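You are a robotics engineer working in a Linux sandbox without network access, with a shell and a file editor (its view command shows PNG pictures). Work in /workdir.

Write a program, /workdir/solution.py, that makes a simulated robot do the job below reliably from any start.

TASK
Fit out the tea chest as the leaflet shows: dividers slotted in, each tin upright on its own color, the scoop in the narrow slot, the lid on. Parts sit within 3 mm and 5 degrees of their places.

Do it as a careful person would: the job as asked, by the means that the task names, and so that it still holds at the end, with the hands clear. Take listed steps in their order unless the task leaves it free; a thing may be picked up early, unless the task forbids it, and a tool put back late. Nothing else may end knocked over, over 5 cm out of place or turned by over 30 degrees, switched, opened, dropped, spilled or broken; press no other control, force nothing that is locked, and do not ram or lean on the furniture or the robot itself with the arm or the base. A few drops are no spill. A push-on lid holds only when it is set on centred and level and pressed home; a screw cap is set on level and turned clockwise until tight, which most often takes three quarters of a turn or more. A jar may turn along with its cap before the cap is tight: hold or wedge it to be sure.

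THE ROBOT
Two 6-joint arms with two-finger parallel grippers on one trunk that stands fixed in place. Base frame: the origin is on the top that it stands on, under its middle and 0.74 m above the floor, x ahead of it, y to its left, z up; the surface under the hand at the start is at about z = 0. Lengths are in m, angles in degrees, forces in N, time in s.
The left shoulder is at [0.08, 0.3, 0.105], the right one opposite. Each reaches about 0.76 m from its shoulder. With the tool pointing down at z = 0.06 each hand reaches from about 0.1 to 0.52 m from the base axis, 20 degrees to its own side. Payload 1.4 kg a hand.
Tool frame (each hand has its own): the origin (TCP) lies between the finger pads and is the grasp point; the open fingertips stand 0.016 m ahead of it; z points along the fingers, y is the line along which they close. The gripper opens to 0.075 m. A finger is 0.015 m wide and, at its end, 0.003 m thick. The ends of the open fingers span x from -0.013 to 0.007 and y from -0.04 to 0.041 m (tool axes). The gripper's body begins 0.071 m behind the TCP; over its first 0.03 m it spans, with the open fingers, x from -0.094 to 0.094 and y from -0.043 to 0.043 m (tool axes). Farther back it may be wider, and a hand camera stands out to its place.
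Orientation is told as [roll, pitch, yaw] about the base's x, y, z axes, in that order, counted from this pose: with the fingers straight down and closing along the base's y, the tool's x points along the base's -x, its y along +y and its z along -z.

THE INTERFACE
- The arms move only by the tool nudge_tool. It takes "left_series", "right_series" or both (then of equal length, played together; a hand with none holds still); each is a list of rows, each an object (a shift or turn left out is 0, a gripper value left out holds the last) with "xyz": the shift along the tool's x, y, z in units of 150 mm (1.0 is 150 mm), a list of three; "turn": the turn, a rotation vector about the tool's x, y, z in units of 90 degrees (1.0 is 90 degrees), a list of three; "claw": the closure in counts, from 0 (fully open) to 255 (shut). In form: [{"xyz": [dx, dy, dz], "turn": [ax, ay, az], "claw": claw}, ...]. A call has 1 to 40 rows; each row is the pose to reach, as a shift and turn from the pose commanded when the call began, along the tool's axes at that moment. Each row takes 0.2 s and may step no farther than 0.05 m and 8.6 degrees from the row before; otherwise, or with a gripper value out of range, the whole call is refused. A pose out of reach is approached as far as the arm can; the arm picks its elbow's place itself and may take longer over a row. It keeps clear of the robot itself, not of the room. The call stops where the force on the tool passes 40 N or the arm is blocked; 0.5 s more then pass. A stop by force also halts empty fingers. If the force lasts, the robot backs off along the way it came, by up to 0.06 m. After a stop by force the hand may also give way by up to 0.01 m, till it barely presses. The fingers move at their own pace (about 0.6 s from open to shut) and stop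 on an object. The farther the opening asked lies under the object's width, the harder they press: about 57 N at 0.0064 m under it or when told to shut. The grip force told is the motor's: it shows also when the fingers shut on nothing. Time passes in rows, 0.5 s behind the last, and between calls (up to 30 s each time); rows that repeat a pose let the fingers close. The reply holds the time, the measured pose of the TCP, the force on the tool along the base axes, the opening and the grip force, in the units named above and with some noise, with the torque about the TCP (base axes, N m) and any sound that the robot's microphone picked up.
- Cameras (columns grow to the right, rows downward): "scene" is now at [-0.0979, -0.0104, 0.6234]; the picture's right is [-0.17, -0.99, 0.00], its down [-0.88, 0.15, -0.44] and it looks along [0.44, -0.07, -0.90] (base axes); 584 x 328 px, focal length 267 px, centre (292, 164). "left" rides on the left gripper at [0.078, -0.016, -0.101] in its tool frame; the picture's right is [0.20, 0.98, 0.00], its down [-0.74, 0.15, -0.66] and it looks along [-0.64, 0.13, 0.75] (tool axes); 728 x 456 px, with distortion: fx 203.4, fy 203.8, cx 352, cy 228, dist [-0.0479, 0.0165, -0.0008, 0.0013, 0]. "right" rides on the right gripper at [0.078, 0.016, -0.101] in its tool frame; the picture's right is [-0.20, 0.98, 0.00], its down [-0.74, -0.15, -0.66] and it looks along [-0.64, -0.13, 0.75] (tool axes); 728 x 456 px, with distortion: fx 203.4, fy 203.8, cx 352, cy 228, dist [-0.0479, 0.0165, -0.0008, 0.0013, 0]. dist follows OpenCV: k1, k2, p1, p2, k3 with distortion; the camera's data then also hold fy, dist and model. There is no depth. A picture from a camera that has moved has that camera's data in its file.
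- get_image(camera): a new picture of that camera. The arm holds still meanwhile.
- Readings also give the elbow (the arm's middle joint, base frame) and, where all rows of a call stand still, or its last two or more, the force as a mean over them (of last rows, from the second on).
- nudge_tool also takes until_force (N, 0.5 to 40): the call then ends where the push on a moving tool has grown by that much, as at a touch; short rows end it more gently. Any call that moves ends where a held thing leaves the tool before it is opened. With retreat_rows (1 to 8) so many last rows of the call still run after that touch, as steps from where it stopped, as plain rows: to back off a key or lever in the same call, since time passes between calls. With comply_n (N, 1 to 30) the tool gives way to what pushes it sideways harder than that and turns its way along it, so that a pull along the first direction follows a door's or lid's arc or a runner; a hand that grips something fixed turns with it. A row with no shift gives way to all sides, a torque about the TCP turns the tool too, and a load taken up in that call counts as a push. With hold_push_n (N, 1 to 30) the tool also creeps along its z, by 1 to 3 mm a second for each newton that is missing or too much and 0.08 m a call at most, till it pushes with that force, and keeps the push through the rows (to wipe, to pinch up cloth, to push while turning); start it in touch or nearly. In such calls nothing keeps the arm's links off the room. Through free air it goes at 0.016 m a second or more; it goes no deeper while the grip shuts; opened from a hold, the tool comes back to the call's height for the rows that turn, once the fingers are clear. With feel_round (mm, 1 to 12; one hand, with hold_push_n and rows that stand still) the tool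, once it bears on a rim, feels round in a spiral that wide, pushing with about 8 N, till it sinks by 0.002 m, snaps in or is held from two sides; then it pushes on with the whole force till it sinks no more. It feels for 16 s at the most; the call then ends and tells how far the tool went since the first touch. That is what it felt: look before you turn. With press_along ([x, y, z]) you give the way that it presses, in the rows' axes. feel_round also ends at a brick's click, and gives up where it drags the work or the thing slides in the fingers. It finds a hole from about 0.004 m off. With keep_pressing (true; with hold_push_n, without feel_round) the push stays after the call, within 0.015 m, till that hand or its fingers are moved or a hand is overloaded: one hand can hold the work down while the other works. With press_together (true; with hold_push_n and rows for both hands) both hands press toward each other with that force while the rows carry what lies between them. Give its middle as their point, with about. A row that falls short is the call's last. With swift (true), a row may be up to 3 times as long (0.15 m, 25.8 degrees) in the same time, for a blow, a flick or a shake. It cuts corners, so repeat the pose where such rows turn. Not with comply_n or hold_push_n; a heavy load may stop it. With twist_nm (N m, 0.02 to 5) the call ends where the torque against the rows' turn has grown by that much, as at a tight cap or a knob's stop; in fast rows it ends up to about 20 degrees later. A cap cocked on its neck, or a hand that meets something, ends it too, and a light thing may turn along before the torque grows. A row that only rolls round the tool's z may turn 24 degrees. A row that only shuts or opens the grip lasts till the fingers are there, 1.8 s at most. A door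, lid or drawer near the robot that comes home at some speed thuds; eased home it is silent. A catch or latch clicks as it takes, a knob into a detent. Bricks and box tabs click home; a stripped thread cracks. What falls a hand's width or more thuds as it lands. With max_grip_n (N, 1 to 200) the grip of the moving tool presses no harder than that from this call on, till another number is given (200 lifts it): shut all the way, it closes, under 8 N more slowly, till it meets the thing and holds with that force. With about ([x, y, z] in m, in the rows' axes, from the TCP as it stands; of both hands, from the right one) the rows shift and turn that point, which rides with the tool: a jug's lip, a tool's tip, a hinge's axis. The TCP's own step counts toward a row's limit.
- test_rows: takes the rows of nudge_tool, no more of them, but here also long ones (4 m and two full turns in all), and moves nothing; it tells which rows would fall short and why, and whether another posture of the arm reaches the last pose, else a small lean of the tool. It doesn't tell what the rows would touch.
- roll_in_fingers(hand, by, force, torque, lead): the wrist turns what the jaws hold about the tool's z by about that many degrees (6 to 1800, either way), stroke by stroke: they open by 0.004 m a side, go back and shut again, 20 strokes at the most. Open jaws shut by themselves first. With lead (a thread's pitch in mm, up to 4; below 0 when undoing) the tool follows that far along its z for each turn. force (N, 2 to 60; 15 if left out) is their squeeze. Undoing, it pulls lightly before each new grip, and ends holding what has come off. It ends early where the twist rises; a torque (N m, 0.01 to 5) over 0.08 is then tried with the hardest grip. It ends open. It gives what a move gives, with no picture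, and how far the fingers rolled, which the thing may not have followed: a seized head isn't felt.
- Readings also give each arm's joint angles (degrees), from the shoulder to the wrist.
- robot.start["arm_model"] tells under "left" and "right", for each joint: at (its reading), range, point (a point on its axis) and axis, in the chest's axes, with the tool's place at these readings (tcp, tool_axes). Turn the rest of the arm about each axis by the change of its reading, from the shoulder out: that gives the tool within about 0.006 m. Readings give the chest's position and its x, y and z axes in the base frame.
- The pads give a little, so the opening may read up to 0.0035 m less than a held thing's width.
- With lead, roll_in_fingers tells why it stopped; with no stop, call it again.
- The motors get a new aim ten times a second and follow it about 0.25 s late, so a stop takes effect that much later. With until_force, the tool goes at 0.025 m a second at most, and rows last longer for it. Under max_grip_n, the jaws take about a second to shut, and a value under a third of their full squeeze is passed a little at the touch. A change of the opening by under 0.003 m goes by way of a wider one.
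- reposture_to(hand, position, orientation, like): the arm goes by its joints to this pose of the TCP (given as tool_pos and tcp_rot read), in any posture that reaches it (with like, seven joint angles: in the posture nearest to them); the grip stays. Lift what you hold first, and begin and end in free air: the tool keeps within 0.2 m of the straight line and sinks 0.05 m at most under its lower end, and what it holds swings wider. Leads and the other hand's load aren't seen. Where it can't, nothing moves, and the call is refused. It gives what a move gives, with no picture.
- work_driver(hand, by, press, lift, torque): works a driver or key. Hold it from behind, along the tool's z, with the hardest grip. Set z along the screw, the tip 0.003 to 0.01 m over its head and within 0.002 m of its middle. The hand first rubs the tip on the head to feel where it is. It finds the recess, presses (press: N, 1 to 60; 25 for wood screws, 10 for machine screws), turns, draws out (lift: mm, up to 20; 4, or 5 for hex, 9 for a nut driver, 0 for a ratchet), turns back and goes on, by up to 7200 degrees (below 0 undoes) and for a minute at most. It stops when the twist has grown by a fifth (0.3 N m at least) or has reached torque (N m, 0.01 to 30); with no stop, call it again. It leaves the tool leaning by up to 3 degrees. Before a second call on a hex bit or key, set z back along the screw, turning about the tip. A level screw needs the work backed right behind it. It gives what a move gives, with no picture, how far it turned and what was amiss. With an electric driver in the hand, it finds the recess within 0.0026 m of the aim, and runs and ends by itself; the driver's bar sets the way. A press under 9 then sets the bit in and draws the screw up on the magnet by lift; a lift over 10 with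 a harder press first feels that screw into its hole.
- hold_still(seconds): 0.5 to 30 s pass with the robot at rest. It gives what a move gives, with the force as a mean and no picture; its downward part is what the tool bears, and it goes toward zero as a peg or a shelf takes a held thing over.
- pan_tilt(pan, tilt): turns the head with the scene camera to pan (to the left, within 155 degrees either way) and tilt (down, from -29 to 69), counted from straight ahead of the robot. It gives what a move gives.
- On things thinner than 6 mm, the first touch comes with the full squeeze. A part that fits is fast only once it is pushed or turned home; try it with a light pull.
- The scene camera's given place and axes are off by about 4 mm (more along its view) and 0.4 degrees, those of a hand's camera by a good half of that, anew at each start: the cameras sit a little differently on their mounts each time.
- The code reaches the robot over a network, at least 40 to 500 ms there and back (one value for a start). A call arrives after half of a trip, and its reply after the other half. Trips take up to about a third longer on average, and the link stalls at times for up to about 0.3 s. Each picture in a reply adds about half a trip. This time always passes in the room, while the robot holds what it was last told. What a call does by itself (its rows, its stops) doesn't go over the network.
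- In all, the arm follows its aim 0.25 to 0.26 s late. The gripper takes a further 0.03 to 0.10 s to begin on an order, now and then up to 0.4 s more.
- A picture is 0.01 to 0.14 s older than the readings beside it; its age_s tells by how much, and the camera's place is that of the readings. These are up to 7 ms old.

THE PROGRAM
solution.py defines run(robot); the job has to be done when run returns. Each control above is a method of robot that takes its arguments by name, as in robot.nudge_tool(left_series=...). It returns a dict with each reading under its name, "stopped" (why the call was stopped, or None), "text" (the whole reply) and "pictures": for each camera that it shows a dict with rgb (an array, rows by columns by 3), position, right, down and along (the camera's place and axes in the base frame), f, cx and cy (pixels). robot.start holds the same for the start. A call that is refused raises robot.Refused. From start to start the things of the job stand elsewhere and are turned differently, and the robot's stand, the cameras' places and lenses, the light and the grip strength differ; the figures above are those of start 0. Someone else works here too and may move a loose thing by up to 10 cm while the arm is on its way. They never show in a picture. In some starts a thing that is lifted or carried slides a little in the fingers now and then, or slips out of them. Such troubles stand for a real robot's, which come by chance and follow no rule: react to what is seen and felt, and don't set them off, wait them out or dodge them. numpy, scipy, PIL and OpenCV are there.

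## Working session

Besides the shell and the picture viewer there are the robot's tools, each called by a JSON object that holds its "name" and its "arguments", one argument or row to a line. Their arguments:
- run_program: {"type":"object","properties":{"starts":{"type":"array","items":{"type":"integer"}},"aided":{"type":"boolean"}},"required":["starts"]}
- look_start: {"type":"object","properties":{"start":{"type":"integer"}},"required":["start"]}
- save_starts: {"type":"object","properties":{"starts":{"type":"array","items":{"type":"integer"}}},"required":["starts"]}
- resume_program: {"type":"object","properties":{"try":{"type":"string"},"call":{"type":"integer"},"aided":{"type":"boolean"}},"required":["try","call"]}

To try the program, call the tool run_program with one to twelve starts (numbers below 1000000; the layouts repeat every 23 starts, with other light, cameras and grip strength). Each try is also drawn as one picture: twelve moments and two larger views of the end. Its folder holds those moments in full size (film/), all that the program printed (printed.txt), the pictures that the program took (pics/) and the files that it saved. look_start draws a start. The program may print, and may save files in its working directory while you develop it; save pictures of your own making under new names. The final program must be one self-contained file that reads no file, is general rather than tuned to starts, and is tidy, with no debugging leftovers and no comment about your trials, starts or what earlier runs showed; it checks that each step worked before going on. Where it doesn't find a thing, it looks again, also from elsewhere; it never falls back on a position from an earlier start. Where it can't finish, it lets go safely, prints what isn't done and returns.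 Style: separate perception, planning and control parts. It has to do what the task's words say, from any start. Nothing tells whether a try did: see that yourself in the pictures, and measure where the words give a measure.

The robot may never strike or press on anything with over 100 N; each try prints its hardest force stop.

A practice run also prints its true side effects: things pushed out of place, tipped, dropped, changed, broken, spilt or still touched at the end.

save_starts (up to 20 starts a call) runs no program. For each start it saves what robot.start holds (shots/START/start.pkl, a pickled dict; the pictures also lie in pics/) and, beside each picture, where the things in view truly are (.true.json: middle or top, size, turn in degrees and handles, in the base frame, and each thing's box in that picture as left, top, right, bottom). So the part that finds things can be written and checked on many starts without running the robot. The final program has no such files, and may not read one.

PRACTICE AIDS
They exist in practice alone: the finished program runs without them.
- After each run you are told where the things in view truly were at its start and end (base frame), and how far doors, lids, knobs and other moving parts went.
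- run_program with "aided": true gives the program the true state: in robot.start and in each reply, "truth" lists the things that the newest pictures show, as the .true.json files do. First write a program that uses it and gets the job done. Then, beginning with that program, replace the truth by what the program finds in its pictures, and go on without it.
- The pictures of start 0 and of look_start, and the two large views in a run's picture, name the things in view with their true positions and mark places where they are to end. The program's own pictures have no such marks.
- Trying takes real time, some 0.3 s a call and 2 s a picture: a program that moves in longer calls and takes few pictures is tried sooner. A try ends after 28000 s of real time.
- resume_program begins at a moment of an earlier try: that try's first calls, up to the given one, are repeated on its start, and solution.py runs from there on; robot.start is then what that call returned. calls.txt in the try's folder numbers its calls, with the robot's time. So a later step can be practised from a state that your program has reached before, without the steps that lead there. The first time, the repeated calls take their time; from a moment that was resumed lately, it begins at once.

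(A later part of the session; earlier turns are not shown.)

```bash
cd /workdir; cat src/5_job.py
```

```text
# ======================================================================================
# The job
# ======================================================================================

CARRY_HEIGHT = 0.085      # of a part's foot, when it comes over the chest
FITTINGS = {Divider: DividerFitting, Tin: Fitting, Scoop: Fitting, Lid: LidFitting}
LOOKOUTS = np.radians([[swing, shoulder, 80 - shoulder, 85, 0, 0]
                       for shoulder in (-10, 22) for swing in (70, 25, -20, -62)])


class Job:
    def __init__(self, robot):
        self.workplace = Workplace()
        self.chest = self.workplace.chest
        self.arms = {side: Arm(robot, side) for side in (1, -1)}
        self.eyes = Eyes(robot, self.arms, self.workplace)
        self.planner = Planner(self.workplace, {side: arm.linkage for side, arm in self.arms.items()},
                               self.eyes.is_bare)

    # ---- getting about

    def travel(self, arm, joints, opening=None):
        self.park(self.arms[-arm.side])
        self.go(arm, joints, opening)

    def go(self, arm, joints, opening=None):
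        if not arm.aim_known:
            arm.regain_aim()
        linkage, start, end = arm.linkage, arm.joints, joints
        lead, tail = [], []
        if start[0] * arm.side > 100 * DEG:
            start = linkage.aloft(end[0])
            lead = paced(linkage, [arm.joints, start], 0.012)
        if end[0] * arm.side > 100 * DEG:
            end = linkage.aloft(start[0])
            tail = paced(linkage, [end, joints], 0.012)
        path = self.planner.path(arm.side, start, end, max(arm.width, opening or 0), arm.load, arm.part)
        arm.follow([*lead, *path, *tail], opening)

    def park(self, arm):
        if np.abs(arm.joints - arm.linkage.parked).max() > 8 * DEG:
            self.go(arm, arm.linkage.parked)

    # ---- finding things

    def views(self):
        """Sets of pictures of the table: first the scene camera's, then one after another from the hands."""
        for arm in self.arms.values():
            self.park(arm)
        yield [self.eyes.scene_view(pan) for pan in (0, 25, -25)]
        for postures in (LOOKOUTS[:4], LOOKOUTS[4:]):
            for arm in self.arms.values():
                for joints in postures * [arm.side, 1, 1, 1, 1, 1]:
                    if arm.part is None and self.planner.is_clear(arm.side, joints, arm.width):
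                        self.travel(arm, joints)
                        view = self.eyes.hand_view(arm)
                        self.eyes.block_robot(view, arm)
                        yield [view]

    def find(self, things):
        """Looks for things from place after place, till it is sure of them all."""
        best = {thing: (0.7 * thing.sure, None) for thing in things}
        for number, views in enumerate(self.views()):
            if self.eyes.overview is None:
                self.eyes.find_leaflets(views[0])
            for thing in things:
                if thing.pose is None:
                    best[thing] = max(best[thing], *(self.eyes.best_sighting(view, thing) for view in views),
                                      key=lambda sighting: sighting[0])
                    if best[thing][0] > thing.sure:
                        thing.move_to(best[thing][1])
            if number == 0:
                self.eyes.keep_overview(views[0])
            print("  find", views[0].name, {t.name[:3]: round(best[t][0], 2) for t in things if t.pose is None or not number})  #DBG
            if all(thing.pose is not None for thing in things):
                break
        for thing in things:
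            thing.move_to(best[thing][1])
        if self.chest in things and self.chest.pose is not None:
            for arm in self.arms.values():
                arm.calibration.expect_chest(self.chest.pose, 0.012)

    def require(self, thing):
        if thing.pose is None:
            self.find([thing])
        if thing.pose is None:
            raise Setback(f"the {thing.name} can't be found")

    # ---- handling

    def look_at(self, arm, part):
        return self.eyes.locate_part(arm, self.eyes.hand_view(arm), part)

    def approach(self, arm, part, tool):
        """Comes over a part with open fingers, and measures it and its neighbours."""
        self.travel(arm, arm.linkage.posture(shifted(tool, part.rise * Z)), self.planner.opening(part))
        view = self.eyes.hand_view(arm)
        self.eyes.locate_part(arm, view, part)
        self.eyes.check_neighbours(view, self.workplace.holder(part))

    def pick(self, arm, part, grip):
        opening = self.planner.opening(part)
        for _ in range(3):
            arm.close_in(shifted(part.pose @ grip, 0.025 * Z))
            self.look_at(arm, part)
            if stray(finger_points(opening)[:16], arm.tool, part.pose @ grip) < 0.15 * (opening - part.width) + 0.0005:
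                break
        arm.glide(part.pose @ grip)
        arm.set_fingers(0)
        if not part.width - 0.004 < arm.width < part.width + 0.003:
            raise Setback(f"the fingers missed the {part.name}")
        try:
            seen = self.look_at(arm, part)[0]
            arm.held = inverse(arm.tool) @ seen
        except Lost:
            arm.held = inverse(grip)
        arm.part = part
        d = arm.held @ grip  #DBG
        print("  width", arm.width, "held vs plan", (d[:3, 3] * 1000).round(1), np.degrees(turn_of(d)).round(1), np.degrees(arm.joints).round())  #DBG
        contents = self.workplace.holder(part).contents
        try:
            arm.glide(shifted(arm.tool, part.rise * Z))
        finally:
            if not arm.is_empty:      # else it has sunk back to where it stood
                contents.pop(part, None)
                part.offset = upright()

    def let_go(self, arm, opening, rise):
        arm.part = None
        arm.set_fingers(opening)
        arm.glide(shifted(arm.tool, rise * Z))

    def set_down(self, arm, part, tool):
        spot = stood_up(tool @ arm.held, 0)
        self.travel(arm, arm.linkage.posture(shifted(tool, part.rise * Z)))
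        self.eyes.locate_held(arm, self.eyes.hand_view(arm))
        arm.close_in(shifted(spot @ inverse(arm.held), 0.02 * Z))
        arm.glide(shifted(spot @ inverse(arm.held), -0.003 * Z), stride=0.005, until_force=20)
        part.pose, part.measured, part.relay_cost = spot, spot, 2 * part.relay_cost
        self.let_go(arm, part.opening, part.rise)

    def viewpoint(self, arm, tool):
        """A posture near a pose over the chest, from which the camera sees the tins past the lid."""
        options = []
        for offset in np.vstack([circle(radius, 0, 12) for radius in (0.11, 0.14, 0.18)]):
            joints = arm.linkage.raised(arm.linkage.posture(shifted(tool, offset)), 0)
            if self.planner.is_clear(arm.side, joints, arm.width, arm.load, arm.part):
                share = self.eyes.in_sight(arm, arm.linkage.tool(joints), self.chest)
                options.append((min(share, 0.6) - 2 * np.linalg.norm(offset), joints))
        print("  viewpoints", sorted(round(o[0], 2) for o in options)[-3:], len(options))  #DBG
        if not options:
            raise BadGrip("there is no room to look at the chest")
        return max(options, key=lambda option: option[0])[1]

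    def check_chest(self, arm, above):
        """Looks past the lid whether the chest still stands where the empty hand measured it."""
        tops = self.chest.landmarks.edges[:, :3]
        if arm.survey is None or stray(tops, arm.surveyed_chest, self.chest.pose) > 0.014:
            raise BadGrip("the chest has to be measured anew")
        self.travel(arm, self.viewpoint(arm, arm.linkage.tool(above)))
        fit = self.eyes.by_landmarks(self.eyes.hand_view(arm), self.chest, self.chest.pose)
        print("  check", round(fit.support, 2), fit.points, round(stray(tops, fit.pose, self.chest.pose), 4))  #DBG
        if fit.support < 0.55 or stray(tops, fit.pose, self.chest.pose) > 0.02:
            raise BadGrip("the chest has moved")

    def seat(self, arm, part):
        """Sets a part into the chest, unless the chest turns out to have moved too far for that."""
        tool = self.planner.seat_options(arm.side, part, inverse(arm.held)[None])[0].tool
        seat, joints = inverse(self.chest.pose) @ tool @ arm.held, arm.linkage.posture(tool)
        above = arm.linkage.raised(joints, CARRY_HEIGHT - seat[2, 3])
        print("  seat", np.degrees(joints).round())  #DBG
        if isinstance(part, Lid):
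            self.check_chest(arm, above)
        self.travel(arm, above)
        fitting = FITTINGS[type(part)](arm, self.eyes, self.chest, seat)
        fitting.look()
        distance, angle = gap_between(fitting.goal(0), tool)
        if distance > 0.02 or angle > 10 * DEG:
            return False
        fitting.insert()
        self.chest.contents[part] = seat
        self.chest.move_to(self.chest.pose)
        self.let_go(arm, self.planner.opening(part), 0.05)
        if isinstance(part, Lid):
            self.go(arm, arm.survey[0] + arm.calibration.offsets)
        view = self.eyes.hand_view(arm)
        _, chest = self.eyes.locate_part(arm, view, part)
        if not isinstance(part, Lid):
            self.eyes.check_tins(view, chest)
        arm.survey = None
        part.tolerance += 0.0002      # so that it isn't set anew for ever
        print("  PLACED", (part.offset[:3, 3] * 1000).round(2), np.degrees(turn_of(part.offset)).round(2))  #DBG
        return self.sits_well(part)

    def sits_well(self, part):
        return part in self.chest.contents and part.is_home()

    def survey(self, arm, lid, grip):
        """Lets the empty hand measure the chest from where it will set the lid on."""
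        cost, tool = self.planner.seat_options(arm.side, lid, grip[None])[0]
        self.arms[-arm.side].survey = arm.survey = None
        if np.isfinite(cost):
            self.travel(arm, arm.linkage.raised(arm.linkage.posture(tool), lid.rise), lid.opening)
            seen = self.eyes.locate(arm, self.eyes.hand_view(arm), self.chest)
            arm.survey = arm.reading, inverse(arm.tool) @ seen

    def fetch(self, part):
        """Takes a part, unless it has moved too far for the plan.  Tells whether it turns out to
        sit in its place already."""
        self.require(self.workplace.holder(part))
        leg = self.planner.next_leg(part)
        arm, before, grip = self.arms[leg.side], part.pose, inverse(part.pose) @ leg.start
        if isinstance(part, Lid) and part not in self.chest.contents:
            self.survey(arm, part, grip)
        self.approach(arm, part, leg.start)
        print("  RECHECK", (part.offset[:3, 3] * 1000).round(2), np.degrees(turn_of(part.offset)).round(2)) if part in self.chest.contents else None  #DBG
        if self.sits_well(part):
            return True
        distance, angle = gap_between(before, part.pose)
        cost = self.planner.table_options(arm.side, part, part.pose, grip[None], (0,))[0].cost
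        if distance < 0.025 and angle < 15 * DEG and np.isfinite(cost):
            self.pick(arm, part, grip)
        return False

    def advance(self, part):
        """Takes the next step with a part, and tells whether it then sits in its place."""
        self.require(self.chest)
        arm = next((arm for arm in self.arms.values() if arm.part is part), None)
        if arm is None:
            return self.fetch(part)
        leg = self.planner.next_leg(part, arm.side, arm.held)
        if leg.end is None:
            return self.seat(arm, part)
        self.set_down(arm, part, leg.end)
        return False

    # ---- setbacks

    def forget(self, thing):
        """Gives up a thing's place.  For a part in the chest or the rest, theirs is doubted first."""
        holder = self.workplace.holder(thing)
        thing.refuted.append(thing.pose)
        if len(thing.refuted) < 3:
            holder.move_to(None)
        else:
            holder.contents.pop(thing, None)
            thing.move_to(None)

    def recover(self, unload):
        """Brings the hands up to a safe height, and if asked sets down what they hold."""
        for arm in self.arms.values():
            if arm.part is not None and arm.is_empty:
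                part, arm.part = arm.part, None
                if self.workplace.holder(part) is part:
                    part.pose = part.measured = stood_up(arm.tool @ arm.held, 0)
            if arm.tool[2, 3] < 0.12:
                if arm.part is None:
                    arm.set_fingers(min(arm.width + RELEASE, arm.OPEN))
                arm.rise(0.125 - arm.tool[2, 3])
            if unload and arm.part is not None:
                self.set_down(arm, arm.part, self.planner.resting_place(arm.side, arm.part, arm.held))

    def fit_in(self, part):
        setback = None
        for _ in range(20):
            try:
                if setback is not None:
                    self.recover(isinstance(setback, BadGrip))
                setback = None
                if self.advance(part):
                    return
            except Setback as error:
                setback = error
                print("  SETBACK", error)  #DBG
                if isinstance(error, Lost):
                    self.forget(error.thing)
        raise setback or Setback(f"the {part.name} doesn't sit in its place")

    def withdraw(self):
        """Sets down whatever the hands hold, and takes them clear of the table."""
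        for _ in range(3):
            try:
                self.recover(True)
                for arm in self.arms.values():
                    self.park(arm)
                return
            except Setback as error:
                print(f"While withdrawing, {error}.")

    def to_do(self):
        return [part for part in self.workplace.parts if not self.sits_well(part)]

    def run(self):
        workplace = self.workplace
        try:
            self.find([self.chest, workplace.lid, workplace.rest, *workplace.tins, workplace.scoop])
            for _ in range(3 * len(workplace.parts)):
                if self.to_do():
                    print("==", self.to_do()[0].name)  #DBG
                    self.fit_in(self.to_do()[0])
        except Setback as error:
            print(f"Stopped, as {error}.")
        self.withdraw()
        if self.to_do():
            print(f"Not in place: {', '.join(part.name for part in self.to_do())}.")


def run(robot):
    Job(robot).run()
```

```bash
cd /workdir; cat src/2_perception.py src/2b_eyes.py
```

```text
# ======================================================================================
# Perception
# ======================================================================================

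Fit = namedtuple("Fit", "pose support points")


class View:
    """A picture with its camera.  Its colours are counted relative to the table's."""

    TABLE = grid(np.arange(0.0, 0.52, 0.008), np.arange(-0.6, 0.6, 0.008), [0.0])

    def __init__(self, picture):
        axes = np.array([picture["right"], picture["down"], picture["along"]], float).T
        self.pose = pose(nearest_rotation(axes), picture["position"])
        self.focal = np.array([picture["f"], picture.get("fy", picture["f"])], float)
        self.centre = np.array([picture["cx"], picture["cy"]], float)
        self.distortion = picture.get("dist", [0.0] * 5)
        self.rgb = cv2.GaussianBlur(np.asarray(picture["rgb"], np.float32), (0, 0), 0.6)
        self.size = np.array(self.rgb.shape[1::-1])
        self.blocked = np.zeros(self.rgb.shape[:2], np.uint8)
        self._maps = {}

    def rays(self, points):
        """Undistorted picture coordinates of points, and their depths."""
        local = carry(inverse(self.pose), points)
        return local[..., :2] / np.maximum(local[..., 2:], 1e-3), local[..., 2]

    def pixels(self, points):
        flat = np.clip(self.rays(points)[0], -4, 4)
        x, y = flat[..., 0], flat[..., 1]
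        k1, k2, p1, p2, k3 = self.distortion
        r2 = x * x + y * y
        gain = 1 + r2 * (k1 + r2 * (k2 + r2 * k3))
        bent = np.stack([x * gain + 2 * p1 * x * y + p2 * (r2 + 2 * x * x),
                         y * gain + p1 * (r2 + 2 * y * y) + 2 * p2 * x * y], -1)
        return bent * self.focal + self.centre

    def shows(self, points, blocked=None):
        """Which points lie in the picture and aren't behind something that was marked."""
        pixels = np.rint(self.pixels(points)).astype(int)
        inside = ((pixels >= 3) & (pixels < self.size - 3)).all(-1) & (self.rays(points)[1] > 0.02)
        pixels = np.clip(pixels, 0, self.size - 1)
        blocked = self.blocked if blocked is None else blocked
        return inside & (blocked[pixels[..., 1], pixels[..., 0]] == 0)

    def apart(self, shape, a, b):
        """By how many pixels a shape's edges differ between two poses, on average."""
        points = np.vstack([shape.edges, lump_outlines(self, shape, a)])[:, :3]
        points = points[self.shows(carry(a, points))]
        gaps = np.linalg.norm(self.pixels(carry(a, points)) - self.pixels(carry(b, points)), axis=1)
        return gaps.mean() if len(gaps) else 0.0

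    def covered(self, bodies, margin=2):
        """The blocked pixels, together with those near the outlines of convex bodies."""
        blocked = self.blocked.copy()
        for points in bodies:
            points = points[self.rays(points)[1] > 0.005]
            if len(points) < 3:
                continue
            hull = points[cv2.convexHull(self.rays(points)[0].astype(np.float32), returnPoints=False)[:, 0]]
            shares = np.linspace(0, 1, 6, endpoint=False)[:, None]
            rim = hull[:, None] + shares * (np.roll(hull, -1, 0) - hull)[:, None]
            outline = np.clip(self.pixels(rim.reshape(-1, 3)), -4000, 4000).round().astype(np.int32)
            cv2.fillPoly(blocked, [outline], 1)
            cv2.polylines(blocked, [outline], True, 1, 2 * margin + 1)
        return blocked

    def block_hand(self, tool, opening, margin=4):
        pieces = finger_pieces(opening) + [corners(HAND_BODY), corners(HAND_MOTOR)]
        self.blocked = self.covered([carry(tool, piece) for piece in pieces], margin)

    @cached_property
    def relative(self):
        spots = np.rint(self.pixels(self.TABLE[self.shows(self.TABLE)])).astype(int)
        colours = self.rgb[spots[:, 1], spots[:, 0]] if len(spots) > 50 else self.rgb.reshape(-1, 3)
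        return (self.rgb + 8) / (np.median(colours, 0).astype(np.float32) + 8)

    def likeness(self, name):
        """A picture of how much each pixel looks like a colour or a material."""
        if not self._maps:
            logs = np.log(self.relative)
            a, b, light = logs[..., 0] - logs[..., 1], logs[..., 2] - logs[..., 1], logs.mean(2)
            neutral = ramp(a, 0.06, -0.01) * ramp(a, -0.32, -0.22) * ramp(b, -0.02, 0.06) * ramp(b, 0.42, 0.3)
            self._maps = {
                "red": ramp(a, 0.25, 0.5) * ramp(b, 0.45, 0.3),
                "green": ramp(a, -0.2, -0.4) * ramp(b, 0.12, -0.02),
                "blue": ramp(b - a, 0.45, 0.75) * ramp(a, 0.0, -0.15) * ramp(b, 0.1, 0.25),
                "yellow": ramp(b, -0.3, -0.55) * ramp(a, 0.25, 0.15) * ramp(a, -0.25, -0.15),
                "purple": ramp(b, 0.28, 0.5) * ramp(a, -0.02, 0.1),
                "black": neutral * ramp(light, -0.2, -0.45),
                "bright": ramp(light, -0.6, 0.4),
                "white": neutral * ramp(light, -0.2, 0.1),
                "warm": ramp(a - b, -0.15, 0.45) * ramp(a, 0.45, 0.3) * ramp(a, -0.3, -0.15),
                "walnut": ramp(a, 0.03, 0.12) * ramp(light, -0.15, -0.4) * ramp(a, 0.55, 0.4),
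                "maple": ramp(light, -0.1, 0.25) * ramp(b, 0.05, -0.03) * ramp(b, -0.35, -0.25)
                * ramp(a, 0.14, 0.08) * ramp(a, -0.14, -0.08),
                "table": ramp(np.hypot(a, b), 0.16, 0.08) * ramp(light, -0.6, -0.35),
            }
        return self._maps[name]


def hidden_by(solids, points, eye, slack=0.0004):
    """Which points are hidden from the eye by boxes."""
    if not len(solids) or not len(points):
        return np.zeros(len(points), bool)
    way = eye - points
    way = np.where(np.abs(way) < 1e-9, 1e-9, way)[:, None]
    a = (solids[:, 0] + slack - points[:, None]) / way
    b = (solids[:, 1] - slack - points[:, None]) / way
    enter, leave = np.minimum(a, b).max(2), np.maximum(a, b).min(2)
    return ((leave > np.maximum(enter, 0)) & (enter < 1)).any(1)


def lump_outlines(view, shape, frame, spacing=0.003):
    """Edge samples along the outer outline of a shape's lumps, in the shape's frame."""
    hulls = []
    for points, _ in shape.lumps:
        flat = view.rays(carry(frame, points))[0].astype(np.float32)
        order = cv2.convexHull(flat, returnPoints=False)[:, 0]
        hulls.append((points[order], flat[order]))
    found = [np.zeros((0, 13))]
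    for i, (points, tint) in enumerate(shape.lumps):
        if tint is None:
            continue
        rim = np.vstack([hulls[i][0], hulls[i][0][:1]])
        lengths = np.linalg.norm(np.diff(rim, axis=0), axis=1)
        ends = np.cumsum(lengths)
        marks = np.arange(spacing / 2, ends[-1], spacing)
        piece = np.searchsorted(ends, marks)
        along = (rim[piece + 1] - rim[piece]) / lengths[piece, None]
        places = rim[piece + 1] - (ends[piece] - marks)[:, None] * along
        keep = np.ones(len(places), bool)
        flat = view.rays(carry(frame, places))[0]
        for other, (_, outline) in enumerate(hulls):
            if other != i:
                keep &= [cv2.pointPolygonTest(outline, (float(x), float(y)), True) < -0.008 for x, y in flat]
        found.append(np.hstack([places, along, points.mean(0) - places,
                                np.tile(np.r_[tint, 0], (len(places), 1))])[keep])
    return np.vstack(found)


def match_edges(view, edges, frame, radius):
    """Looks across each edge sample for the edge in the picture.  Gives the pixel found, the
    edge's normal there, and its contrast as it would be in full light."""
    places = carry(frame, edges[:, :3])
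    here = view.pixels(places)
    tangent = view.pixels(places + 1e-4 * edges[:, 3:6] @ frame[:3, :3].T) - here
    length = np.linalg.norm(tangent, axis=1, keepdims=True)
    tangent /= length + 1e-12
    normal = tangent[:, ::-1] * [-1, 1]
    side = view.pixels(places + 1e-4 * edges[:, 6:9] @ frame[:3, :3].T) - here
    normal *= np.where((side * normal).sum(1) < 0, -1, 1)[:, None]

    steps = np.arange(-radius - 1, radius + 1.01, 0.5)
    colours = 0
    for offset in (-1, 0, 1):
        spots = ((here + offset * tangent)[:, None] + steps[:, None] * normal[:, None]).astype(np.float32)
        colours = colours + cv2.remap(view.relative, spots, None, cv2.INTER_CUBIC) / 3
    profile = np.einsum("nsc,nc->ns", colours, edges[:, 9:12])
    tinted = np.where(edges[:, 9:12].max(1, keepdims=True) > 0, np.maximum(profile, 0), profile)
    change = edges[:, 12:] * np.sqrt(np.square(colours[:, 2:] - colours[:, :-2]).mean(2))
    slope, steps = np.maximum(tinted[:, 2:] - tinted[:, :-2], change), steps[1:-1]
    peak = (slope[:, 1:-1] >= slope[:, :-2]) & (slope[:, 1:-1] > slope[:, 2:])
    merit = np.sqrt(slope[:, 1:-1]) * np.exp(-0.5 * (steps[1:-1] / radius) ** 2)
    best, rows = np.argmax(merit * peak, 1) + 1, np.arange(len(edges))
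    contrast = slope[rows, best] * peak[rows, best - 1]

    # The tint tells which edge it is; the whole of its rise tells where that edge lies.
    slope = np.maximum(profile[:, 2:] - profile[:, :-2], change)
    for _ in range(3):
        best = np.clip(best + np.argmax([slope[rows, best + i] for i in (-1, 0, 1)], 0) - 1, 1, len(steps) - 2)
    a, b, c = slope[rows, best - 1], slope[rows, best], slope[rows, best + 1]
    offsets = steps[best] + 0.25 * np.clip((a - c) / np.minimum(a - 2 * b + c, -1e-9), -1, 1)
    light = 0.2 + 0.8 * ramp(colours[rows, best + 1].mean(1), 0, 1)
    return here + offsets[:, None] * normal, normal, contrast / light


def fit_shape(view, shape, guess, spread, radii=(6, 4, 2.5, 1.5, 1.5), pivot=None, start=None,
              blocked=None, walls=None):
    """Moves a shape till its edges lie on those in the picture.

    spread holds how far it may be from the guess (three shifts, three turns, in the axes of the
    pivot); start is the first such offset to try; walls, a pose with boxes, may hide edges.
    The support of the result is the share of the visible edges that were found in place, with
    those that run along each of the shape's axes counting alike.
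    """
    pivot = guess if pivot is None else pivot
    stiffness = np.diag(1 / np.square(spread))
    offset = np.zeros(6) if start is None else np.array(start, float)
    link, eye = inverse(pivot) @ guess, view.pose[:3, 3]

    def placed():
        return pivot @ pose(turn(offset[3:]), offset[:3]) @ link

    for radius in radii:
        frame = placed()
        edges = shape.edges[~hidden_by(shape.solids, shape.edges[:, :3], carry(inverse(frame), eye))]
        edges = np.vstack([edges, lump_outlines(view, shape, frame)])
        places = carry(frame, edges[:, :3])
        seen = view.shows(places, blocked)
        if walls is not None:
            back = inverse(walls[0])
            seen &= ~hidden_by(walls[1], carry(back, places), carry(back, eye))
        if seen.sum() < 12:
            return Fit(guess, 0.0, 0)
        edges, places = edges[seen], places[seen]
        found, normal, contrast = match_edges(view, edges, frame, radius)
        trust = ramp(contrast, 0.015, 0.1)
        here = view.pixels(places)
        pull = np.stack([((view.pixels(places + 1e-5 * axis) - here) * normal).sum(1) / 1e-5
                         for axis in pivot[:3, :3].T], 1)
        arms = carry(inverse(pivot), places) - offset[:3]
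        jacobian = np.hstack([pull, np.cross(arms, pull)])
        misfit = ((here - found) * normal).sum(1)
        for scale in (0.8, 0.5, 0.35, 0.35):
            weight = trust / (1 + (misfit / (scale * radius)) ** 2) ** 2 / (0.3 * radius) ** 2
            change = -np.linalg.solve(jacobian.T @ (jacobian * weight[:, None]) + stiffness,
                                      jacobian.T @ (weight * misfit) + stiffness @ offset)
            offset += change
            misfit += jacobian @ change
    agreeing = (np.abs(misfit) < 0.7) & (contrast > 0.03)
    runs = np.abs(edges[:, 3:6]).argmax(1)
    return Fit(placed(), np.average(agreeing, weights=np.minimum(1, 30 / np.bincount(runs)[runs])), agreeing.sum())


def scan(view, pattern, area, step, yaws, count=3, blocked=None, taken=()):
    """Slides a pattern over an area of the table (least and greatest x and y).  A pattern lists
    likenesses, each with a weight and the spots where it's expected.  Gives the best scores
    with their poses, away from the places that are taken by obstacles."""
    pad = int(max(np.hypot(*points.T[:2]).max() for _, _, points in pattern) / step) + 2
    xs, ys = (np.arange(low - pad * step, high + (pad + 0.5) * step, step) for low, high in area)
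    sights, layers = {}, []
    for name, weight, points in pattern:
        levels = np.round(points[:, 2] / 0.002) * 0.002
        for z in np.unique(levels):
            if z not in sights:
                plane = grid(xs, ys, [z]).reshape(len(xs), len(ys), 3)
                sights[z] = view.pixels(plane).astype(np.float32), view.shows(plane, blocked)
            layer = np.where(sights[z][1], cv2.remap(view.likeness(name), sights[z][0], None, cv2.INTER_LINEAR),
                             np.float32(0.3))
            layers.append((layer * np.float32(weight / len(points)), points[levels == z]))
    rows, columns = len(xs) - 2 * pad, len(ys) - 2 * pad
    scores = np.zeros((len(yaws), rows, columns), np.float32)
    for score, yaw in zip(scores, yaws):
        for layer, points in layers:
            for i, j in np.rint(carry(upright(yaw=yaw), points)[:, :2] / step).astype(int) + pad:
                score += layer[i:i + rows, j:j + columns]
    room = distance_to(taken, grid(xs[pad:-pad], ys[pad:-pad], [0.004])).reshape(rows, columns)
    scores[:, room < 0.012] = -np.inf
    peaks, near = [], int(0.012 / step) + 1
    for _ in range(count):
        k, i, j = np.unravel_index(scores.argmax(), scores.shape)
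        peaks.append((float(scores[k, i, j]), upright(xs[i + pad], ys[j + pad], 0, yaws[k])))
        alike = np.cos(np.asarray(yaws) - yaws[k]) > np.cos(25 * DEG)
        scores[alike, max(i - near, 0):i + near, max(j - near, 0):j + near] = -np.inf
    return peaks


TABLE_AREA = ((0.0, 0.72), (-0.78, 0.75))

# Ways in which a part may have moved in the fingers: along the tool's x and z, and in pitch.
SWINGS = [(0, 0, pitch) for pitch in (0, 3, -3, 7, -7, 12, -12, 18, -18, 25, -25, 33, -33, 42, -42)]
SLIDES = [(0, 0, 0), (0, 0.005, 0), (0, 0, 7), (0, 0, -7), (0.005, 0, 0), (-0.005, 0, 0), (0, -0.004, 0),
          (0, 0.005, 7), (0, 0.005, -7), (0, 0.01, 0), (0, 0, 14), (0, 0, -14)]
# How far a thing may be from its supposed pose if it stands on the table.
STANDING = [0.004, 0.004, 0.0001, 0.05 * DEG, 0.05 * DEG, 2 * DEG]
UPRIGHT = [0.006, 0.006, 0.0015, 0.4 * DEG, 0.4 * DEG, 2 * DEG]
FREELY = [0.006, 0.006, 0.006, 2 * DEG, 2 * DEG, 2 * DEG]
ROUGHLY = [0.004, 0.004, 0.0005, 0.2 * DEG, 0.2 * DEG, 4 * DEG]
# Shifts that help a fit off edges which only look like the right ones.
STEPS = [(0, 0), (0.007, 0), (-0.007, 0), (0.014, 0), (-0.014, 0), (0, 0.007), (0, -0.007)]


def around(frame, reach):
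    return [(middle - reach, middle + reach) for middle in frame[:2, 3]]
< truncated lines 278-295 >
..., 81.7, 0, 0])
    DRIFT = np.diag(np.r_[np.radians([0.01, 0.04, 0.04, 0.1, 0.1, 0.04]), 0.0002, 0.0002, 0.05 * DEG] ** 2)

    def __init__(self, side):
        self.nominal, self.linkage, self.state = Linkage(side), Linkage(side), np.zeros(9)
        self.doubt = np.diag(np.r_[np.radians([0.7, 1, 1, 2, 2, 3.5]), 1, 1, 1] ** 2)

    @property
    def offsets(self):
        return self.state[:6]

    def shift(self, offsets):
        return (self.nominal.tool(self.HOME) - self.nominal.tool(self.HOME + offsets))[:3, 3]

    def expect_chest(self, frame, reach):
        self.state[6:] = *frame[:2, 3], yaw_of(frame)
        self.doubt[6:], self.doubt[:, 6:] = 0, 0
        self.doubt[6:, 6:] = np.diag(np.square([reach, reach, reach / 0.4]))

    def learn(self, reading, in_tool, errors):
        """Takes in a thing's pose in the tool frame.  The errors are those of its height and lean,
        and for the chest also those of its place and yaw."""
        def misfit(state):
            seen = shifted(self.nominal.tool(reading + state[:6]), self.shift(state[:6])) @ in_tool
            yaw = yaw_of(upright(yaw=-state[8]) @ seen)
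            return np.r_[seen[2, 3], seen[:2, 2], carry(seen, RIM * Z)[:2] - state[6:8], yaw][:len(noise)]

        noise = np.diag(np.repeat(errors, [1, 2, 2, 1][:len(errors)]) ** 2)
        self.doubt += self.DRIFT
        for _ in range(2):
            now = misfit(self.state)
            slopes = np.array([misfit(self.state + 1e-4 * unit) - now for unit in np.eye(9)]).T / 1e-4
            spread = slopes @ self.doubt @ slopes.T + noise
            if now[3:] @ np.linalg.solve(spread[3:, 3:], now[3:]) < 18:
                gain = self.doubt @ slopes.T @ np.linalg.inv(spread)
                self.state = self.state - gain @ now
                self.doubt -= gain @ slopes @ self.doubt
                self.linkage.base = self.nominal.base + self.shift(self.offsets)
                self.linkage.limits = self.nominal.limits + self.offsets
                break
            self.expect_chest(self.linkage.tool(reading + self.offsets) @ in_tool, 0.1)


class Eyes:
    """Takes pictures, finds the things in them and keeps the workplace up to date."""

    def __init__(self, robot, arms, workplace):
        self.robot, self.arms, self.workplace = robot, arms, workplace
        self.mounts = {side: self.find_mount(arm) for side, arm in arms.items()}
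        self.overview = None

    def picture(self, camera):
        return View(self.robot.get_image(camera=camera)["pictures"][camera])

    def find_mount(self, arm):
        """Measures where the camera sits on the hand, by the open fingers in its picture."""
        view = View(self.robot.start["pictures"][arm.name])
        view.relative = np.log(view.relative)      # the fingers are dark
        fit = fit_shape(view, finger_shape(arm.side), arm.tool, [0.002] * 3 + [0.25 * DEG] * 3,
                        (8, 5, 3, 2, 1.5), view.pose)
        return inverse(fit.pose if fit.support > 0.5 else arm.tool) @ view.pose

    def block_robot(self, view, skip=None):
        bodies = [np.vstack([circle(0.042, z, 12) for z in (0, 0.03)]),
                  np.vstack([circle(0.018, z, 12) for z in (0, 0.42)])]
        for arm in self.arms.values():
            if arm is not skip:
                bodies += arm.linkage.bodies(arm.joints, arm.width)
            if arm.part is not None:
                bodies += arm.part.bodies(arm.tool @ arm.held)
        view.blocked = view.covered(bodies, 1)

    def scene_view(self, pan):
        self.robot.pan_tilt(pan=pan, tilt=57)
        view = self.picture("scene")
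        self.block_robot(view)
        return view

    def hand_view(self, arm):
        view = self.picture(arm.name)
        view.pose = arm.tool @ self.mounts[arm.side]
        view.block_hand(arm.tool, arm.width)
        if arm.part is not None:
            arm.part.pose = arm.tool @ arm.held
        return view

    def is_held(self, thing):
        return any(thing is arm.part for arm in self.arms.values())

    # ---- finding things roughly

    def sightings(self, view, thing, area=TABLE_AREA, step=0.003, count=1, blocked=None):
        """The best scores of a thing's pattern, with their poses, where no other thing stands."""
        taken = [(other.pose, other.blocks) for other in self.workplace.others(thing)
                 if other not in thing.contents and not self.is_held(other)]
        return scan(view, thing.pattern, area, step, thing.yaws, count, blocked, taken)

    def best_sighting(self, view, thing):
        """Searches the whole table.  The edges of the thing's shape add to the score of its pattern.
        Places near its last one count for more, and those that were tried in vain for less."""
        def weighed(score, frame):
            if score > 0.4:
                score += 0.6 * fit_shape(view, thing.shape, frame, ROUGHLY, (3, 2, 1.5)).support
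            if thing.measured is not None and gap_between(frame, thing.measured)[0] < 0.13:
                score += 0.15
            tries = sum(gap_between(frame, place)[0] < 0.03 for place in thing.refuted)
            return score - 0.2 * min(tries, 2), frame

        sightings = self.sightings(view, thing, count=4 + 4 * len(thing.refuted))
        return max((weighed(*sighting) for sighting in sightings), key=lambda sighting: sighting[0])

    def find_leaflets(self, view):
        avoid = []
        for _ in range(3):
            leaflet = Leaflet()
            score, leaflet.pose = scan(view, leaflet.pattern, ((0.3, 0.65), (-1.0, 1.1)), 0.005, leaflet.yaws,
                                       1, taken=avoid)[0]
            if score > 0.35:
                self.workplace.leaflets.append(leaflet)
                avoid.append((leaflet.pose, np.array([block(box(-0.4, 0.4, -0.42, 0.42, 0, 0.1))])))

    def keep_overview(self, view):
        """Keeps a scene picture, with the known things marked, to tell where the table is bare."""
        view.blocked = view.covered([thing.outline(thing.pose) for thing in self.workplace.others()], 4)
        self.overview = view

    def is_bare(self, points):
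        view = self.overview
        spots = np.rint(view.pixels(points[view.shows(points)])).astype(int)
        return (view.likeness("table")[spots[:, 1], spots[:, 0]] < 0.4).sum() < 0.2 * len(points)

    def check_neighbours(self, view, thing):
        """Looks whether the loose things near a thing still stand where they did."""
        for other in self.workplace.others(thing):
            near = np.linalg.norm(other.pose[:2, 3] - thing.pose[:2, 3]) < 0.25
            if near and not self.is_held(other) and self.workplace.holder(other) is other \
                    and not isinstance(other, Leaflet):
                score, frame = self.sightings(view, other, around(other.pose, 0.12))[0]
                if score > other.likely and gap_between(frame, other.pose)[0] > 0.007:
                    other.move_to(other.alike(frame))

    # ---- measuring them

    def hiding(self, view, thing):
        """The pixels in which a thing may be hidden by others, apart from what stands in it."""
        eye, holder, bodies = view.pose[:3, 3], self.workplace.holder(thing), []
        for other in self.workplace.others(thing):
            nearer = np.linalg.norm(other.pose[:2, 3] - eye[:2]) < np.linalg.norm(thing.pose[:2, 3] - eye[:2])
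            if other is holder or other in holder.contents:
                if isinstance(other, Tin) and thing is not holder and (nearer or not isinstance(thing, Tin)):
                    bodies.append(carry(other.pose, Tin.upper_part))
            elif self.is_held(other) or nearer:
                bodies += other.bodies(other.pose)
        return view.covered(bodies, 3)

    def in_sight(self, arm, tool, thing):
        """How much of a thing's landmarks the camera would see past the hand and its load."""
        view = View(self.robot.start["pictures"][arm.name])
        view.pose = tool @ self.mounts[arm.side]
        view.block_hand(tool, arm.width)
        view.blocked = view.covered(arm.part.bodies(tool @ arm.held), 3)
        return view.shows(carry(thing.pose, thing.landmarks.edges[:, :3])).mean()

    def by_landmarks(self, view, thing, guess):
        return fit_shape(view, thing.landmarks, guess, FREELY, (16, 10, 6, 4, 2.5, 1.5),
                         blocked=self.hiding(view, thing))

    def measure(self, view, thing, reach):
        """The best fit of a thing's shape, within a reach of the place where it is thought to be."""
        blocked, shape = self.hiding(view, thing), thing.shape
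        tins = [carry(seat, Tin.upper_part) for part, seat in thing.contents.items() if isinstance(part, Tin)]

        def best_fit(guesses):
            return max((fit_shape(view, shape, guess, UPRIGHT if isinstance(thing, Divider) else FREELY,
                                  blocked=blocked | view.covered([carry(guess, tin) for tin in tins], 3))
                        for guess in guesses), key=merit)

        if not reach:
            return best_fit([thing.pose])
        sightings = self.sightings(view, thing, around(thing.pose, reach), 0.002, 5, blocked)
        guesses = [thing.pose] + [frame for score, frame in sightings if score > 0.5 * thing.likely]
        if thing.landmarks:
            guesses += [self.by_landmarks(view, thing, guess).pose for guess in guesses]
        fit = best_fit(guesses)
        fit = best_fit([fit.pose @ other @ upright(*step) for step in STEPS for other in (upright(), *thing.lookalikes)])
        return fit._replace(pose=thing.alike(fit.pose))

    def locate(self, arm, view, thing, reaches=(0, 0.04, 0.13)):
        """Measures a thing that stands on the table, and with it the arm's errors.  Gives the
        thing's pose as seen, which is exact with respect to the hand."""
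        fit = Fit(thing.pose, 0, 0)
        for reach in reaches:
            fit = max(fit, self.measure(view, thing, reach), key=merit)
            distance, angle = gap_between(fit.pose, thing.pose)
            if fit.support > (0.6 if distance < 0.003 else 0.7):
                break
        enough = 0.38 if distance < 0.005 and angle < 10 * DEG else thing.enough
        if fit.support < enough or fit.points < 20 or lean_of(fit.pose) > 9 * DEG:
            raise Lost(thing)
        in_tool = inverse(arm.tool) @ fit.pose
        arm.calibration.learn(arm.reading, in_tool, thing.errors)
        view.pose = arm.tool @ self.mounts[arm.side]
        if arm.part is not None:
            arm.part.pose = arm.tool @ arm.held
        seen = arm.tool @ in_tool
        thing.move_to(stood_up(seen, thing.top))
        thing.measured, thing.refuted = thing.pose, []
        if thing.slim:
            thing.pose = seen = fit_shape(view, thing.shape, thing.pose, STANDING,
                                          blocked=self.hiding(view, thing)).pose
            e = inverse(seen) @ arm.tool @ in_tool  #DBG
            print("      free vs standing", (e[:3, 3] * 1000).round(1), np.degrees(turn_of(e)).round(1))  #DBG
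        return seen

    def locate_within(self, view, part, holder, seen):
        """Measures a part that stands in the chest or the rest, which was seen at a pose."""
        guess = seen @ inverse(holder.pose) @ part.pose
        fit = fit_shape(view, part.shape, guess, part.leeway, (4, 2.5, 1.5, 1.5), blocked=self.hiding(view, part),
                        walls=(seen, holder.shape.solids))
        view.items.append((part.shape, inverse(view.pose) @ fit.pose))  #DBG
        e = inverse(seen @ holder.contents[part]) @ fit.pose  #DBG
        print(f"    [{view.name}] {part.name} within sup {fit.support:.2f} n {fit.points}", (e[:3, 3] * 1000).round(2), np.degrees(turn_of(e)).round(1))  #DBG
        return fit

    def check_tins(self, view, seen):
        """Measures the tins that show well in the chest, as the fingers may have pushed them aside."""
        chest = self.workplace.chest
        for tin in chest.tins:
            fit = self.locate_within(view, tin, chest, seen)
            if fit.support > 0.6 and fit.points > 30:
                tin.offset = inverse(seen @ chest.contents[tin]) @ fit.pose
        chest.move_to(chest.pose)

    def locate_part(self, arm, view, part):
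        """Measures a part wherever it stands.  Gives its pose and that of its holder, as seen."""
        holder = self.workplace.holder(part)
        if holder is part:
            return (self.locate(arm, view, part),) * 2
        if isinstance(part, Lid):
            frame = holder.pose if arm.survey is None else arm.surveyed_chest
            fit = max((self.measure(view, part, reach) for reach in (0, 0.01)), key=merit)
        else:
            frame = self.locate(arm, view, holder)
            fit = self.locate_within(view, part, holder, frame)
        if fit.support < 0.35:
            raise Lost(part)
        part.offset, part.refuted = inverse(frame @ holder.contents[part]) @ fit.pose, []
        holder.move_to(holder.pose)
        return fit.pose, frame

    def locate_held(self, arm, view):
        """Looks whether the part has swung between the pads or slid along them, and if so
        measures it anew.  It takes clearer signs to believe in a slide."""
        part, chest = arm.part, self.workplace.chest
        before, pads = arm.tool @ arm.held, arm.tool @ pose(position=0.006 * Z)
        walls = None if chest.pose is None else (chest.pose, chest.walls)

        def best_fit(give, starts):
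            return max((fit_shape(view, part.shape, before, give, (4, 2.5, 1.5, 1.5), pads,
                                  np.array([x, 0, z, 0, pitch * DEG, 0]), walls=walls)
                        for x, z, pitch in starts), key=merit)

        fit = fit_shape(view, part.shape, before, 0.05 * part.give, (1.5,), pads, walls=walls)
        tries = 1 if fit.support > 0.7 else 12 if fit.support > 0.35 else None
        options = [(best_fit(part.give * [0.08, 1, 0.08, 1, 1, 1], SWINGS[:tries]), 1),
                   (best_fit(part.give, SLIDES[:tries]), 1.6)]
        print(f"    [{view.name}] held {fit.support:.2f} n {fit.points}", *[f"| {o.support:.2f} n {o.points} {((inverse(pads) @ o.pose @ inverse(before) @ pads)[:3, 3] * 1000).round(1)} {np.degrees(turn_of(inverse(pads) @ o.pose @ inverse(before) @ pads)).round(1)}" for o, _ in options])  #DBG
        for option, doubt in options:
            if option.points > fit.points + 9 * doubt and option.support > fit.support + 0.1 * doubt \
                    and view.apart(part.shape, fit.pose, option.pose) > part.jitter * doubt:
                fit, arm.held = option, inverse(arm.tool) @ option.pose
                print("     MOVED", doubt)  #DBG
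        free = options[-1][0]
        if free.support > max(0.45, fit.support - 0.05):
            arm.held = blend(arm.held, inverse(arm.tool) @ free.pose, part.trust)
        part.pose = arm.tool @ arm.held
        return fit.support > 0.25
```

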